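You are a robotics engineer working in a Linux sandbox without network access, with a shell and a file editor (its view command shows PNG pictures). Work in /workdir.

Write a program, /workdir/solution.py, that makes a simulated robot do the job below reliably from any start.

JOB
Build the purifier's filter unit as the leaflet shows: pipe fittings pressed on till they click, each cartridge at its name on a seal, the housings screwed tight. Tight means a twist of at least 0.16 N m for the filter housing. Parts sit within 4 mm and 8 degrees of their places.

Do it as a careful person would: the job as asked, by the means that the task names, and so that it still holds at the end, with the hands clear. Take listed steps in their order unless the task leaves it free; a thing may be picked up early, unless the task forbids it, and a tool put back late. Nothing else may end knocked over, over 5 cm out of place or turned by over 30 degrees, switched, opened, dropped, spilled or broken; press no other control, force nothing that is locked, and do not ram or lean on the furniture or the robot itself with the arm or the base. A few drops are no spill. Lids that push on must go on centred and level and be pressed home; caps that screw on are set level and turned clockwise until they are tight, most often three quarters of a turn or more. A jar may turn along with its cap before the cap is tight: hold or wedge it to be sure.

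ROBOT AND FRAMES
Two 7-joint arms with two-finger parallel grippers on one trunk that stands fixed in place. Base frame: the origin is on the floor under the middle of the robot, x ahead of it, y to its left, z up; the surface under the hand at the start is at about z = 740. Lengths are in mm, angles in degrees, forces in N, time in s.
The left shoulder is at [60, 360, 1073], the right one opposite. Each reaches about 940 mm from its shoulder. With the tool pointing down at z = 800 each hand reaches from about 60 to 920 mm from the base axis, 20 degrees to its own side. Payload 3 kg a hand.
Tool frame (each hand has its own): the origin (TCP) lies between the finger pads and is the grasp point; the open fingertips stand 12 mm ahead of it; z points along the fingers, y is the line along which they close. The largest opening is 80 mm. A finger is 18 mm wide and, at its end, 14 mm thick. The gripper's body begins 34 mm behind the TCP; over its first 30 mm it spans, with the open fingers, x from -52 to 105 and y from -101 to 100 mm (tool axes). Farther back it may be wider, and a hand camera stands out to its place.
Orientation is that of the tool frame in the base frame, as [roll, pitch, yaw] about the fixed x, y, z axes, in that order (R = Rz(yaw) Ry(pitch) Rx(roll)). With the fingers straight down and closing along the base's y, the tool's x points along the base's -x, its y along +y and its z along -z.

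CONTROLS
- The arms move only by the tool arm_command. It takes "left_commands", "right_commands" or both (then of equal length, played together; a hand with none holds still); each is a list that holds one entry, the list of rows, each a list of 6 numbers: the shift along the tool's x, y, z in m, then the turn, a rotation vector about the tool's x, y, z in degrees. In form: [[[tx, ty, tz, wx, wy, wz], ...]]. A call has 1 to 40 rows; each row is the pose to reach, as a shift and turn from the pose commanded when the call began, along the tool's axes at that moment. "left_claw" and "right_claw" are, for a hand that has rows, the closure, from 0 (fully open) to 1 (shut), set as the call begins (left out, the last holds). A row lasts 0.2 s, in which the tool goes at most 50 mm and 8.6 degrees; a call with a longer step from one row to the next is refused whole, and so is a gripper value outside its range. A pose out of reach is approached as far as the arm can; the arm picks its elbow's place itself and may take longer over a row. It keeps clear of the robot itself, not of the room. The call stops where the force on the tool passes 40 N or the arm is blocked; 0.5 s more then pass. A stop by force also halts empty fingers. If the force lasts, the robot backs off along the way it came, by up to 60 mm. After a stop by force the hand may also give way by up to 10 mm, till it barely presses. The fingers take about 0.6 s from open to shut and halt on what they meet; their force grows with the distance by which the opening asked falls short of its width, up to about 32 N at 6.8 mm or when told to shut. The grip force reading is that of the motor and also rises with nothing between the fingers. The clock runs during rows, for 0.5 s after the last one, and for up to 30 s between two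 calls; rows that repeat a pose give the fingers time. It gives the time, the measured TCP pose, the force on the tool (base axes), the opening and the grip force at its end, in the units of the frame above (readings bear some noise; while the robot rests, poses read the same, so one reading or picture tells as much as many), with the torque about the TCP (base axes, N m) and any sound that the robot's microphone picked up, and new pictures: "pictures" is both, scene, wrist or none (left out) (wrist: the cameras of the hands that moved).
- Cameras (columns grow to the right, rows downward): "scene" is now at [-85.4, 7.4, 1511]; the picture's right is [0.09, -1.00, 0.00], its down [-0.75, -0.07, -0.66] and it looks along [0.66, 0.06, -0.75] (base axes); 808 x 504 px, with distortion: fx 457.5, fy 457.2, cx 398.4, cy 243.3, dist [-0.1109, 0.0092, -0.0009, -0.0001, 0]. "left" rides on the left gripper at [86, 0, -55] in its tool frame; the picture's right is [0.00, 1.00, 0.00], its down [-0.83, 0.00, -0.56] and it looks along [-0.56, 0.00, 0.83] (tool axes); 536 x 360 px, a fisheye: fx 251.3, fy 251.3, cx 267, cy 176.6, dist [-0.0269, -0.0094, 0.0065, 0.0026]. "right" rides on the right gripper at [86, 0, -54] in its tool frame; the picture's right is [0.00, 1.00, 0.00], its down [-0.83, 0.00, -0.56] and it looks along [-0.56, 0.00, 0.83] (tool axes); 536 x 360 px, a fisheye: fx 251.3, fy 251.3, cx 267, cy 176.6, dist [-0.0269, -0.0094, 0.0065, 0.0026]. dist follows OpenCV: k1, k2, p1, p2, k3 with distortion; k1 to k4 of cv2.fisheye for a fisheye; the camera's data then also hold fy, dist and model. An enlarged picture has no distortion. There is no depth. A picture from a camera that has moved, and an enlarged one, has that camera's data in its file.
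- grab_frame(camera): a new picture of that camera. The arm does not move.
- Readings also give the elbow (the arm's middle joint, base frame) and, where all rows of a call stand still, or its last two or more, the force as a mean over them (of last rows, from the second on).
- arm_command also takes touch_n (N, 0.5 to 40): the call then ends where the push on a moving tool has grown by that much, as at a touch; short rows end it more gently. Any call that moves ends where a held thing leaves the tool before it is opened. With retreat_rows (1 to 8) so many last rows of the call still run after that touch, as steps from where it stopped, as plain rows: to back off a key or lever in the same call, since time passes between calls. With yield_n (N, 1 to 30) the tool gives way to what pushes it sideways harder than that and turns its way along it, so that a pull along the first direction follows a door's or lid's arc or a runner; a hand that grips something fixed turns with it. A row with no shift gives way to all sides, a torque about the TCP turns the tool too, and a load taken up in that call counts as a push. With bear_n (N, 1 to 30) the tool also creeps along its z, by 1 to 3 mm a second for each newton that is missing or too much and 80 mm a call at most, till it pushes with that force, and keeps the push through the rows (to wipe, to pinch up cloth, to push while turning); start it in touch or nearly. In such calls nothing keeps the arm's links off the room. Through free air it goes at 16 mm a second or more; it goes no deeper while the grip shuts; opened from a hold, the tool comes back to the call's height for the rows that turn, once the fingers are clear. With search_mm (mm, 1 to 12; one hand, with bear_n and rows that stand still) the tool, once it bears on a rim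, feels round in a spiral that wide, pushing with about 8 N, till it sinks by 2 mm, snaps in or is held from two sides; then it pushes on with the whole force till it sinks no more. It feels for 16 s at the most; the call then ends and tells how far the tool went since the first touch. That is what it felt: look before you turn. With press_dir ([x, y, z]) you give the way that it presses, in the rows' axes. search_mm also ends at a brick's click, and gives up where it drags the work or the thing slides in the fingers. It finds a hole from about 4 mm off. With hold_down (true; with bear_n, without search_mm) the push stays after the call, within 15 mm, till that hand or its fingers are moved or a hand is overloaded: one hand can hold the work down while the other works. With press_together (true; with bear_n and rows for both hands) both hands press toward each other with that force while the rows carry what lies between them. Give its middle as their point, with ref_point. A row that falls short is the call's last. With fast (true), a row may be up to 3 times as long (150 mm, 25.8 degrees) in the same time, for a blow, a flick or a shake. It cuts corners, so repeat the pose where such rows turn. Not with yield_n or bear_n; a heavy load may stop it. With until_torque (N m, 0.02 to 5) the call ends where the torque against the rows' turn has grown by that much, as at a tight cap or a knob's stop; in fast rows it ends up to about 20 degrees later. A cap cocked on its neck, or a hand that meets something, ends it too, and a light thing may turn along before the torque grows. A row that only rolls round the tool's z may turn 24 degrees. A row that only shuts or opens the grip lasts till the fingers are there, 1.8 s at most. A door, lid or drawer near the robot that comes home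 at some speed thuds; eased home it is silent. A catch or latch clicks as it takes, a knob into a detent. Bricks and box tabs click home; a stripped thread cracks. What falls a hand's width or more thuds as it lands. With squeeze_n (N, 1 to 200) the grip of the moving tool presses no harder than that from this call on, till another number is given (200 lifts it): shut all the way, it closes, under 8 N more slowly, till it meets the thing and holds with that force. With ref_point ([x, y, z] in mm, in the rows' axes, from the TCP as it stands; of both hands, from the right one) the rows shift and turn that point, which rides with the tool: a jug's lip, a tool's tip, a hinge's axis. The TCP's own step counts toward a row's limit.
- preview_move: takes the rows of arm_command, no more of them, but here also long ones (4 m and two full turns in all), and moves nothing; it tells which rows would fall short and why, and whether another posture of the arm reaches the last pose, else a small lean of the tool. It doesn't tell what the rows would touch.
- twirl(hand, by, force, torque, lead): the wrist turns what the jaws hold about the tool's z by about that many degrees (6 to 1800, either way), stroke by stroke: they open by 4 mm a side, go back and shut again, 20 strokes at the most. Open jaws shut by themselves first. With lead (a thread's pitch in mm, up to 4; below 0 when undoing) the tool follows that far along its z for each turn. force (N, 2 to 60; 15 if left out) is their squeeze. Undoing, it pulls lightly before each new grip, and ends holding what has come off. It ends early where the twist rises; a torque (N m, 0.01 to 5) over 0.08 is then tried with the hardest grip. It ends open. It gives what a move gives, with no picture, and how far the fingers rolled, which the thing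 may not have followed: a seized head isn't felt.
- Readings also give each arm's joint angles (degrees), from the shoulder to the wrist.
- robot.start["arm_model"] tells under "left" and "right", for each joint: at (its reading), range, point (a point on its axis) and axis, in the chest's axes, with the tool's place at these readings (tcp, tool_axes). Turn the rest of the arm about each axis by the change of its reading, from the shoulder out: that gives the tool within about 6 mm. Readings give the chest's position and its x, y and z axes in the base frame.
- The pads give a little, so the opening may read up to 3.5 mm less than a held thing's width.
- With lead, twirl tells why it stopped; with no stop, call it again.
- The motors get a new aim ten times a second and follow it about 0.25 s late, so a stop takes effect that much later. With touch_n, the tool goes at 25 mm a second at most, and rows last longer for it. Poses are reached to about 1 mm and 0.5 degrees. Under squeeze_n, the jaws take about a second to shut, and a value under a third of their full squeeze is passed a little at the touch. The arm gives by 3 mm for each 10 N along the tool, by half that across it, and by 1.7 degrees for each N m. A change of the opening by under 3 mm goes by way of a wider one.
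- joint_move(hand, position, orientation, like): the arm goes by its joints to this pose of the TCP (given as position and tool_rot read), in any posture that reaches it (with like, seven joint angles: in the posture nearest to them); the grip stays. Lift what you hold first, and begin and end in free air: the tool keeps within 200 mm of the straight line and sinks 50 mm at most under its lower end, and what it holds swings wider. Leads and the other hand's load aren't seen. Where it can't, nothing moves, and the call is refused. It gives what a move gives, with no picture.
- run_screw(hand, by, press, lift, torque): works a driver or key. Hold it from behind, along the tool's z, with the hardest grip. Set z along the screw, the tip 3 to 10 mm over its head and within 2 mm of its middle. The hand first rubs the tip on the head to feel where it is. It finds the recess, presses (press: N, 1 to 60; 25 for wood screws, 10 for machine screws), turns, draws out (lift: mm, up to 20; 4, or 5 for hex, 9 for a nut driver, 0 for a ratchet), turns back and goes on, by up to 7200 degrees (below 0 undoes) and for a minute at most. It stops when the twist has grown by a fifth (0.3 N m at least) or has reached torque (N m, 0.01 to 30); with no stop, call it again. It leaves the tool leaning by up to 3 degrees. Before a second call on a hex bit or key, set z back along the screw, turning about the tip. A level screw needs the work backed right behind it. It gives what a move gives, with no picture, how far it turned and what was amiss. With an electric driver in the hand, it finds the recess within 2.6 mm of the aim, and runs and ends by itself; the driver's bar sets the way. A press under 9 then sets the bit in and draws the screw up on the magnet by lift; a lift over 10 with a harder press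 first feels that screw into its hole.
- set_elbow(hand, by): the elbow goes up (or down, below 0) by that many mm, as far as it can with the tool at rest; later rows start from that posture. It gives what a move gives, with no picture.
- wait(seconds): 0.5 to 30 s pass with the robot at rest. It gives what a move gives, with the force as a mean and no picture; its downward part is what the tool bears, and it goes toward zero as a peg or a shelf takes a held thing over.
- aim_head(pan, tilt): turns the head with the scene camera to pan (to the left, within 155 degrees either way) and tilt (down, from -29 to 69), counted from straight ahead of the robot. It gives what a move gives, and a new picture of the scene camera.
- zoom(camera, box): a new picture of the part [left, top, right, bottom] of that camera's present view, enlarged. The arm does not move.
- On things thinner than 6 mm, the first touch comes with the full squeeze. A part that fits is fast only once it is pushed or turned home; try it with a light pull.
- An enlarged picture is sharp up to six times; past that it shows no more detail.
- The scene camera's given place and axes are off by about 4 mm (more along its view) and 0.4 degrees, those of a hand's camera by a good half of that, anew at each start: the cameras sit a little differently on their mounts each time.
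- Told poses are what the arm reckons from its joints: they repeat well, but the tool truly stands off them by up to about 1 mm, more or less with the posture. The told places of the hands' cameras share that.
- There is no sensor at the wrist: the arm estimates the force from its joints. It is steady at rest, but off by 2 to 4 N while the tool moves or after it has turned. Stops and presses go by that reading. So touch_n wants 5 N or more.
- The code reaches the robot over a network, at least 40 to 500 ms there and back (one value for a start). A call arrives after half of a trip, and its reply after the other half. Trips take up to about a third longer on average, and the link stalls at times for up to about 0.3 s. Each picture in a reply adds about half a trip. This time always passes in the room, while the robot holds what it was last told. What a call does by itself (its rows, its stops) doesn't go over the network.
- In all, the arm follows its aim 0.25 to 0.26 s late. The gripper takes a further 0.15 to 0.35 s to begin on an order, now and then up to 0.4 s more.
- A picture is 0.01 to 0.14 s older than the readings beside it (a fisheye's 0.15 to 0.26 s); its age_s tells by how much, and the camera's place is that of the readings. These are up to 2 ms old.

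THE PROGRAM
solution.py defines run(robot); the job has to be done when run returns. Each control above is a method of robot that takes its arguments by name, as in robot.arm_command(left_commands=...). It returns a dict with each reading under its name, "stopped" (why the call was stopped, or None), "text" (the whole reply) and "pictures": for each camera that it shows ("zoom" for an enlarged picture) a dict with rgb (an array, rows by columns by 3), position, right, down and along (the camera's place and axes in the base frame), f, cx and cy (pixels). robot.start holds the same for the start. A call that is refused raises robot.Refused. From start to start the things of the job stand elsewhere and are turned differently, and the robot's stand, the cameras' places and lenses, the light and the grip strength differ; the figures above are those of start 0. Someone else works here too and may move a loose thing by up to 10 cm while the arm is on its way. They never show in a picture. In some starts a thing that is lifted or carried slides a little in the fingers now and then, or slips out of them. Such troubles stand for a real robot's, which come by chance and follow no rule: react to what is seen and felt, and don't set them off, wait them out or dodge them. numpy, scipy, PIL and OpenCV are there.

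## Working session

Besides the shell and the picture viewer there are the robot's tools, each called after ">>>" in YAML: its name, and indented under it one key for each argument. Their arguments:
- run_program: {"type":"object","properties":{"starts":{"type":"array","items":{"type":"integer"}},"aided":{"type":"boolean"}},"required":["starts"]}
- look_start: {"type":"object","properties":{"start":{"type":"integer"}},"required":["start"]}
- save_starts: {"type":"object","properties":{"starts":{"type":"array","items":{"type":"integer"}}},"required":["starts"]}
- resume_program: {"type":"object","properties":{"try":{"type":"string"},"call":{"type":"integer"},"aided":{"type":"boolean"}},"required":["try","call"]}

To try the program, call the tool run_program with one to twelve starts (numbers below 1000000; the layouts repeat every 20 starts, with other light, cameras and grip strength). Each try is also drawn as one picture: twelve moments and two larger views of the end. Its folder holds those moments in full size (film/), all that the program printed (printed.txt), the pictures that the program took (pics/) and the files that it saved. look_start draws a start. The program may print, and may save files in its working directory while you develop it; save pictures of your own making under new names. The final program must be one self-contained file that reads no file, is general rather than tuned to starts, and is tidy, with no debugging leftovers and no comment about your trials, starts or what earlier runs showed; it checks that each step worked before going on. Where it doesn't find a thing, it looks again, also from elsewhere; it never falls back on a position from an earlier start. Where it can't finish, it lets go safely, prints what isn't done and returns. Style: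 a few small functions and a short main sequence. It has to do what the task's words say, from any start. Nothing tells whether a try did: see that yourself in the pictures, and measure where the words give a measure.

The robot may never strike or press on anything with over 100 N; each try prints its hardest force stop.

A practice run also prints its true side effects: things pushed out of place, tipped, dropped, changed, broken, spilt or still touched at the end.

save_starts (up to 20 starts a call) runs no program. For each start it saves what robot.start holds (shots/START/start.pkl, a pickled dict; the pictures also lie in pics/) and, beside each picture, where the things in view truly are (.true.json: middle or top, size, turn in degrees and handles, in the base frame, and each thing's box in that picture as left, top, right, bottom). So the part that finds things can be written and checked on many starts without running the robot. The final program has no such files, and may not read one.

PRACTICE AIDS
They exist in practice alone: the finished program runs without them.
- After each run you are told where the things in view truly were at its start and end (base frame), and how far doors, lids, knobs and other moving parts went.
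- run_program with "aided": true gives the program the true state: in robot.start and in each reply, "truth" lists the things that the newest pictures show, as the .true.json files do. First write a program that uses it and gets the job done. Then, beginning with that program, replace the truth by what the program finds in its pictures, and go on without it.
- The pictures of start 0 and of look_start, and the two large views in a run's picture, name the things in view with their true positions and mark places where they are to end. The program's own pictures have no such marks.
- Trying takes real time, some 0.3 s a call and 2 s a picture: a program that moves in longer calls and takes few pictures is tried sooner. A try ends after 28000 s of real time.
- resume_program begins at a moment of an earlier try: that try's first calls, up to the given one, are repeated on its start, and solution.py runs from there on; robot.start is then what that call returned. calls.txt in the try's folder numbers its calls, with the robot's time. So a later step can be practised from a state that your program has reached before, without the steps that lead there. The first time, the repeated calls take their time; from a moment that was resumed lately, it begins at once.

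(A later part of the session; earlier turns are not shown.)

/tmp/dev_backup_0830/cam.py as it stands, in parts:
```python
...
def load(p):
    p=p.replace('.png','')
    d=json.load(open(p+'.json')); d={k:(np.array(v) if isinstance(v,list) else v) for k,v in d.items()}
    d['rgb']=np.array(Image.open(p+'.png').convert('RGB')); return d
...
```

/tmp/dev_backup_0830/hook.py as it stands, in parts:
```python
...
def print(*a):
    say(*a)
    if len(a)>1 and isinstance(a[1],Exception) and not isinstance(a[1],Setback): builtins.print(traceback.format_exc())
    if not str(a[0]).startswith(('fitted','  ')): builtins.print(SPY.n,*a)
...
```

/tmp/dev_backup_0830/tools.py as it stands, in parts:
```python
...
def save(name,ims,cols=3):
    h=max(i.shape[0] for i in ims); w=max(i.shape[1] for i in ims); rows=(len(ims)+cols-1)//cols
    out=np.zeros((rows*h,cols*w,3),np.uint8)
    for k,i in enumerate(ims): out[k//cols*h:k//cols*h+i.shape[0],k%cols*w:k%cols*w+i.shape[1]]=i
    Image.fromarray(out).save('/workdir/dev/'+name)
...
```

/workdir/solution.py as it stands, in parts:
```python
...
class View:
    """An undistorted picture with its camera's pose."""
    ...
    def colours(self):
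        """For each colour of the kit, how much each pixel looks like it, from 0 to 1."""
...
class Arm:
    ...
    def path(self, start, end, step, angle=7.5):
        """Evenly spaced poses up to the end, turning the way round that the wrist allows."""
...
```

```bash
cd /workdir && sed -n 1,200p solution.py
```

```text
"""Builds the purifier's filter unit in the leaflet's order.

Lengths are in mm, angles in degrees, and poses are 4 x 4 matrices. Parts are found by matching
their outlines in pictures; grasps are chosen against a model of the hand and all known things.
"""
import re
from dataclasses import dataclass, replace
from functools import cache, cached_property
from itertools import product

import cv2
import numpy as np
from scipy import ndimage
from scipy.spatial import ConvexHull, cKDTree
from scipy.spatial.transform import Rotation

TABLE = 740.0


# ---------------------------------------------------------------- poses

def shift(x=0.0, y=0.0, z=0.0):
    pose = np.eye(4)
    pose[:3, 3] = x, y, z
    return pose


def turn(x=0.0, y=0.0, z=0.0):
    """The pose that turns by this rotation vector."""
    pose = np.eye(4)
    pose[:3, :3] = Rotation.from_rotvec([x, y, z], degrees=True).as_matrix()
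    return pose


def raised(pose, height):
    """The pose moved straight up or down to this height."""
    return shift(z=height - pose[2, 3]) @ pose


def inverse(pose):
    return np.linalg.inv(pose)


def apply(pose, points):
    return np.asarray(points, float) @ pose[:3, :3].T + pose[:3, 3]


def rotvec(pose):
    return Rotation.from_matrix(pose[:3, :3]).as_rotvec(degrees=True)


def bearing(vector):
    return np.degrees(np.arctan2(vector[1], vector[0]))


def wrap(angle):
    return (angle + 180) % 360 - 180


def apart(a, b):
    """Level distance between two poses."""
    return np.hypot(*(a[:2, 3] - b[:2, 3]))


def standing(pose):
    """The pose set upright on the table."""
    return shift(pose[0, 3], pose[1, 3], TABLE) @ turn(z=bearing(pose[:, 0]))


def pointing_down(yaw=0.0, tilt=0.0):
    """Tool orientation with the fingers down; a positive tilt lowers the camera's side."""
    return turn(z=yaw) @ turn(y=180 - tilt)


# ---------------------------------------------------------------- shapes

def ring(radius, z=0.0, x=0.0, y=0.0, count=24):
    angle = np.arange(count) * 2 * np.pi / count
    return np.c_[x + radius * np.cos(angle), y + radius * np.sin(angle), np.full(count, z)]


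def lathe(*profile, x=0.0, y=0.0):
    """A convex solid of revolution from (height, radius) pairs."""
    return np.vstack([ring(radius, z, x, y) for z, radius in profile])


def block(xs, ys, zs):
    return np.stack(np.meshgrid(xs, ys, zs, indexing='ij'), -1).reshape(-1, 3).astype(float)


def rectangle(x0, x1, y0, y1, z):
    return np.array([[x0, y0, z], [x1, y0, z], [x1, y1, z], [x0, y1, z]], float)


class Shape:
    """A union of convex solids, with flat marks whose edges show from their upper side."""

    def __init__(self, solids, marks=()):
        self.solids, self.marks = list(solids), list(marks)
        self.faces = [np.unique(ConvexHull(s).equations.round(4), axis=0) for s in self.solids]
        self.corners = np.vstack(self.solids)
        self.low, self.high = self.corners.min(0), self.corners.max(0)
        self.centre, self.top = (self.low + self.high) / 2, self.high[2]
        self.radius = np.linalg.norm(self.corners - self.centre, axis=1).max()

    def depth(self, points):
        """How far each point lies inside the shape; below zero outside."""
        return np.max([-(points @ faces[:, :3].T + faces[:, 3]).max(1) for faces in self.faces], 0)

    def grid(self, spacing):
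        counts = np.ceil((self.high - self.low) / spacing).astype(int) + 1
        return block(*map(np.linspace, self.low, self.high, counts))

    @cached_property
    def core(self):
        """A few points well inside, where the picture must show the thing's colour."""
        points = self.grid(self.radius / 12)
        depth = self.depth(points)
        points = points[depth > min(3, depth.max() - 0.01)]
        return np.random.default_rng(0).permutation(points)[:60]

    @cached_property
    def skin(self):
        """Points on and just under the surface, for telling how near other things come."""
        spacing = np.clip(self.radius / 8, 4, 12)
        points = self.grid(spacing)
        depth = self.depth(points)
        return np.vstack([points[(depth > -1) & (depth < spacing)], self.corners[::3]])

    def hides(self, eye, points):
        """Which points lie behind a solid as seen from the eye (all in the shape's frame)."""
        rays, hidden = points - eye, np.zeros(len(points), bool)
        miss = np.linalg.norm(np.cross(rays, self.centre - eye), axis=1)
        near = miss < self.radius * np.linalg.norm(rays, axis=1)
        for faces in self.faces if near.any() else ():
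            height = faces[:, :3] @ eye + faces[:, 3] + 0.3
            slope = rays[near] @ faces[:, :3].T
            meet = -height / np.where(abs(slope) < 1e-9, 1e-9, slope)
            enter = np.where(slope < 0, meet, 0).max(1)
            hidden[near] |= enter < np.where(slope >= 0, meet, 1).min(1)
        return hidden


def corners(shape, pose):
    return apply(pose, shape.corners)


def lowest(shape, pose):
    return corners(shape, pose)[:, 2].min()


def resting(shape, attitude):
    """The shape in this attitude, with its middle over the origin and its lowest point at zero."""
    middle = apply(attitude, shape.centre)
    return shift(-middle[0], -middle[1], -lowest(shape, attitude)) @ attitude


def socket(x=0.0):
    return lathe((0, 8.5), (14, 8.5), (16.5, 6), x=x)


def link_shape():
    bend = [apply(shift(8, 0, 20) @ turn(y=-a), ring(6, x=8)) for a in (0, 30, 60, 90)]
    path = [ring(6, 14, x=16)] + bend
    path += [section * [-1, 1, 1] for section in path[::-1]]
    return Shape([socket(-16), socket(16)] + [np.vstack(pair) for pair in zip(path, path[1:])])


def elbow_shape():
    along_x = shift(z=27) @ turn(y=90)
    return Shape([socket(), lathe((14, 6.5), (29.8, 6.5), (32.6, 3.7)),
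                  apply(along_x, lathe((0, 5.8), (13.8, 5.8))),
                  apply(along_x, lathe((13, 5), (15.8, 5)))])


@cache
def finger_shape(gap):
    """Both fingers at this opening, in the tool frame."""
    half = gap / 2
    tip = block((-10, 10), (half, half + 14), (-8, 12))
    shank = np.vstack([block((-10, 10), (half + 4, half + 15), (-6,)),
                       block((-12, 12), (half + 12, half + 28), (-34,))])
    return Shape([tip, shank, tip * [1, -1, 1], shank * [1, -1, 1]])


PALM = Shape([np.vstack([block((-23, 23), (-100, 100), (-35,)),
                         block((-30, 30), (-104, 104), (-50, -150))])])
HAND = Shape(PALM.solids + [block((-53, -20), (-45, 45), (-87, -46)),
                            block((20, 107), (-18, 18), (-102, -47)),
                            lathe((-260, 78), (-175, 78), (-112, 47))])
PAD_CORNER = np.array([10.0, 8.0, -7.6])
DECK, BOSS_TOP, POST_TOP, PIN_TOP = 28.0, 40.0, 68.0, 39.0
POSTS, POST_ROW = (-111, -37, 37, 111), 24.0
PINS, PIN_ROW = (-132, -90, -58, -16, 16, 37, 58, 90, 132), -42.0
LABEL_ROW = -18.0
THREAD_HEIGHT, THREAD_ANGLE = 8.0, 890.0

BASE = Shape(
    [np.vstack([block((-155, 155), (-60, 60), (0, DECK - 2)),
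                block((-153, 153), (-58, 58), (DECK,))])]
```

```bash
cd /workdir && cat runs/020_start405/pics/698_zoom.json; echo; ls runs/020_start405/film; python3 - <<'E'
from PIL import Image
import glob,os,json
for d in sorted(glob.glob('runs/020_start*')):
    f=sorted(glob.glob(d+'/pics/*.png'))
    print(d,len(f),os.path.basename(f[-1]),Image.open(f[-1]).size)
E
sed -n 200,330p solution.py
```

```text
{"position": [804.5, 85.6, 972.1], "right": [0.7561, -0.6545, 0.0007], "down": [-0.5415, -0.625, 0.5623], "along": [-0.3676, -0.4256, -0.8269], "f": 577.0, "cx": 272.4, "cy": 333.7, "age_s": 0.246}
00_0s.png
01_29s.png
02_99s.png
03_153s.png
04_221s.png
05_313s.png
06_390s.png
07_540s.png
08_744s.png
09_915s.png
10_1076s.png
11_1228s.png
runs/020_start400 119 717_zoom.png (536, 536)
runs/020_start403 144 803_zoom.png (536, 536)
runs/020_start405 123 698_zoom.png (536, 536)
runs/020_start409 122 730_zoom.png (536, 536)
runs/020_start410 125 732_zoom.png (536, 536)
runs/020_start411 127 759_zoom.png (536, 536)
runs/020_start412 122 713_zoom.png (536, 536)
runs/020_start413 121 714_zoom.png (536, 536)
runs/020_start414 116 670_zoom.png (536, 536)
runs/020_start416 114 703_zoom.png (536, 536)
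runs/020_start418 109 665_zoom.png (536, 536)
runs/020_start419 125 738_zoom.png (536, 536)
                block((-153, 153), (-58, 58), (DECK,))])]
    + [lathe((DECK, 22), (BOSS_TOP - 1, 22), (BOSS_TOP, 21), x=x, y=POST_ROW) for x in POSTS]
    + [lathe((BOSS_TOP, 6), (POST_TOP - 1, 6), (POST_TOP, 5), x=x, y=POST_ROW) for x in POSTS]
    + [lathe((DECK, 4.2), (PIN_TOP - 1, 4.2), (PIN_TOP, 3.2), x=x, y=PIN_ROW) for x in PINS],
    [rectangle(x - 31, x + 31, LABEL_ROW - 9, LABEL_ROW + 9, DECK + 0.6) for x in POSTS]
    + [ring(9.5, DECK + 0.6, x, PIN_ROW) for x in PINS]
    + [ring(22, BOSS_TOP - 1, x, POST_ROW) for x in POSTS])

LEAFLET = Shape([apply(turn(y=28), block((0, 14), (-210, 210), (0, 297)))],
                [apply(turn(y=-62), rectangle(12.5, 79, -190, -11, 0))])
CARTRIDGE = Shape([lathe((0, 17), (1, 18), (71, 18), (72, 17))])
ELBOW = elbow_shape()
RESTRICTOR = Shape([socket(), lathe((14, 7), (47.7, 7), (50, 5)), lathe((49, 5.3), (51.6, 5.3))])
RESTRICTOR.core = np.vstack([RESTRICTOR.core[:40], ring(6.2, 46, count=30)])  # end on, only its rim is red
WASHER = Shape([lathe((0, 13), (1, 14), (9, 14), (10, 13))])
BOWL = Shape([lathe((0, 26), (101, 26), (104, 23)), lathe((104, 16.5), (120, 16.5))], [ring(16.3, 120)])


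@dataclass(eq=False)
class Grip:
    """A pose in a part's frame and the part's width there; the tool stays so far short of it."""
    pose: np.ndarray
    width: float
    short: float = 0.0


@dataclass(eq=False)
class Kind:
    """A kind of part. Its period is the turn after which it looks the same, 0 for round ones.

    The first grip is the firm one; the others serve to fetch a part from a cramped place, and
    the holds to stand it up after a fall. The fingertips have to stay above the ledge.
    """
    name: str
    shape: Shape
    colour: str
    period: int
    grips: list
    holds: list
    seats: list
    ledge: float = 0.0
    reversible: bool = False


def across(width, height, shortfalls=(0,), place=np.eye(4)):
    return [Grip(shift(z=height) @ place, width, short) for short in shortfalls]


def on_pins(*places, yaw=0):
    return [shift(x, PIN_ROW, DECK) @ turn(z=yaw) for x in places]


def on_posts(height, places=POSTS):
    return [shift(x, POST_ROW, height) for x in places]


ELBOW_GRIPS = across(13, 27, (0, 7.2)) + across(22.3, 27, (0, 7.2), shift(4.6) @ turn(z=90))
FITTINGS = [
    Kind('link pipe', link_shape(), 'white', 180, across(12, 28, (0, 7.2)),
         across(12, 28) + across(49, 15, place=turn(z=90)), on_pins(-74, 0, 74), 16.5),
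    Kind('orange elbow', ELBOW, 'orange', 360, ELBOW_GRIPS, ELBOW_GRIPS[::2], on_pins(-132, yaw=-90), 16.5),
    Kind('blue elbow', ELBOW, 'blue', 360, ELBOW_GRIPS, ELBOW_GRIPS[::2], on_pins(132, yaw=-90), 16.5),
    Kind('restrictor', RESTRICTOR, 'red', 0, across(14, 42, (0, 9)), across(14, 41), on_pins(37)),
]
SEAL = Kind('seal', WASHER, 'red', 0, across(28, 13.5), across(28, 5), on_posts(BOSS_TOP), reversible=True)
CARTRIDGES = [
    Kind(name + ' cartridge', CARTRIDGE, colour, 0, across(36, 63, (0, 9)), across(36, 57) + across(36, 15),
         on_posts(BOSS_TOP + 10, [x]), reversible=True)
    for name, colour, x in zip(('sediment', 'carbon', 'membrane', 'mineral'),
                               ('white', 'black', 'blue', 'green'), POSTS)]
HOUSING = Kind('housing', BOWL, 'white', 0, across(33, 118.5), across(52, 96) + across(33, 119),
               on_posts(DECK), 105)
KINDS = FITTINGS + [SEAL] + CARTRIDGES + [HOUSING]
BOSS = Kind('base', Shape([lathe((DECK, 22), (BOSS_TOP, 22))]), 'white', 360, across(44, 41.5),
            [], [], DECK)


# ---------------------------------------------------------------- pictures

WOOD = np.array([0.60, 0.445, 0.30], np.float32)


class View:
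    """An undistorted picture with its camera's pose."""

    def __init__(self, rgb, pose, focal, centre):
        self.rgb, self.pose, self.focal, self.centre = rgb, pose, focal, np.array(centre, float)
        self.eye = pose[:3, 3]

    def placed(self, pose):
        return View(self.rgb, pose, self.focal, self.centre)

    def shrunk(self, factor):
        rgb = cv2.resize(self.rgb, None, fx=factor, fy=factor, interpolation=cv2.INTER_AREA)
        return View(rgb, self.pose, self.focal * factor, (self.centre + 0.5) * factor - 0.5)

    def project(self, points):
        local = (points - self.eye) @ self.pose[:3, :3]
        return self.centre + self.focal * local[..., :2] / np.maximum(local[..., 2:], 1.0)

    def scale(self, point):
        """Pixels to the mm at this point."""
        return self.focal / max((point - self.eye) @ self.pose[:3, 2], 20.0)

    def holds(self, pixels, margin=2):
        return np.all((pixels >= margin) & (pixels < np.array(self.rgb.shape[1::-1]) - margin), -1)

    def shows(self, colour, points):
        """How much the picture has this colour at each point of a 2-D array of points."""
        return sample(self.colours[colour], self.project(points))

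    @cached_property
    def colours(self):
        """For each colour of the kit, how much each pixel looks like it, from 0 to 1."""
        def above(values, limit, width):
            return np.clip((values - limit) / width + 0.5, 0, 1)

        red, green, blue = cv2.split(np.log(cv2.GaussianBlur(self.rgb, (0, 0), 0.8) + 0.02))
        warm, cool, light = red - green, blue - green, (red + green + blue) / 3
        plain = above(0.44, warm - cool, 0.16) * above(warm, -0.25, 0.1) * above(0.25, cool, 0.1)
        return {
            'red': above(warm, 0.6, 0.2) * above(cool + 0.6 * warm, -0.05, 0.2),
            'orange': above(warm, 0.52, 0.15) * above(-0.05, cool + 0.6 * warm, 0.2),
            'blue': above(cool, 0.25, 0.15) * above(-0.15, warm, 0.15),
            'green': above(-0.25, warm, 0.15) * above(-0.15, cool, 0.15),
            'black': above(-1.65, light, 0.3) * above(0.3, abs(warm), 0.15) * above(0.4, abs(cool), 0.15),
            'white': plain * above(light, -1.45, 0.3),
            'wood': above(0.14, abs(warm - 0.29), 0.08) * above(0.18, abs(cool + 0.38), 0.08),
        }

    @cached_property
```

View /workdir/runs/020_start405/pics/698_zoom.png

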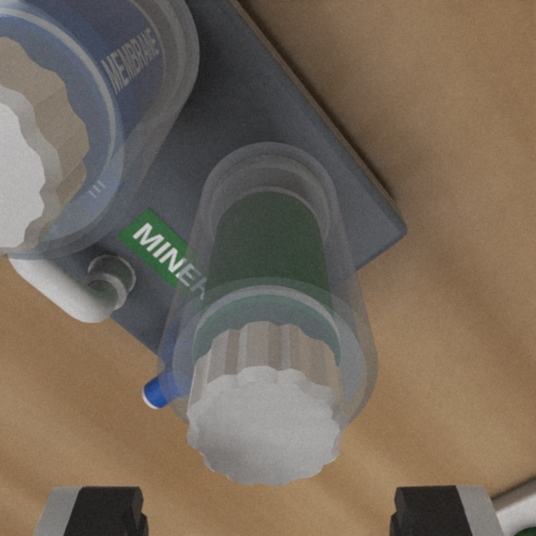

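```bash
cd /workdir && cat > /tmp/mont_end.py <<'E'
import sys,glob,os,json
import numpy as np, cv2
from PIL import Image, ImageDraw
sys.path.insert(0,'/workdir')
import solution as S
run=sys.argv[1]
tiles={'orange':[], 'blue':[], 'red':[]}
for d in sorted(glob.glob(f'runs/{run}_start*')):
    fs=sorted(glob.glob(d+'/pics/*zoom.png'),key=lambda f:int(os.path.basename(f).split('_')[0]))
    fs=fs[len(fs)*2//5:]
    best={}
    for f in fs:
        j=json.load(open(f[:-4]+'.json'))
        if j['position'][2]>1300: continue
        rgb=np.asarray(Image.open(f).convert('RGB'))
        v=S.View(rgb.astype(np.float32)/255,np.eye(4),1,(0,0))
        for c in ('orange',):
            m=(v.colours[c]>0.5).astype(np.uint8)
            n,lab,st,cen=cv2.connectedComponentsWithStats(m)
            for k in range(1,n):
                x,y,w,h,a=st[k]
                if 300<a<9000 and x>30 and y>30 and x+w<rgb.shape[1]-30 and y+h<rgb.shape[0]-30 and a/(w*h)>0.35:
                    if c not in best or a>best[c][0]: best[c]=(a,f,cen[k])
    for c,(a,f,cen) in best.items():
        im=Image.open(f).convert('RGB').resize((330,330))
        ImageDraw.Draw(im).text((4,4),d[-3:]+' '+os.path.basename(f),fill=(255,255,0))
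        tiles[c].append(im)
    im=Image.open(fs[-1]).convert('RGB').resize((330,330))
    ImageDraw.Draw(im).text((4,4),d[-3:]+' '+os.path.basename(fs[-1]),fill=(255,255,0))
    tiles['blue'].append(im)
for c in ('orange','blue'):
    t=tiles[c]
    M=Image.new('RGB',(330*4,330*((len(t)+3)//4)))
    for i,im in enumerate(t): M.paste(im,(330*(i%4),330*(i//4)))
    M.save(f'/tmp/end_{c}.png')
E
python3 /tmp/mont_end.py 020
```

```text
(no output)
```

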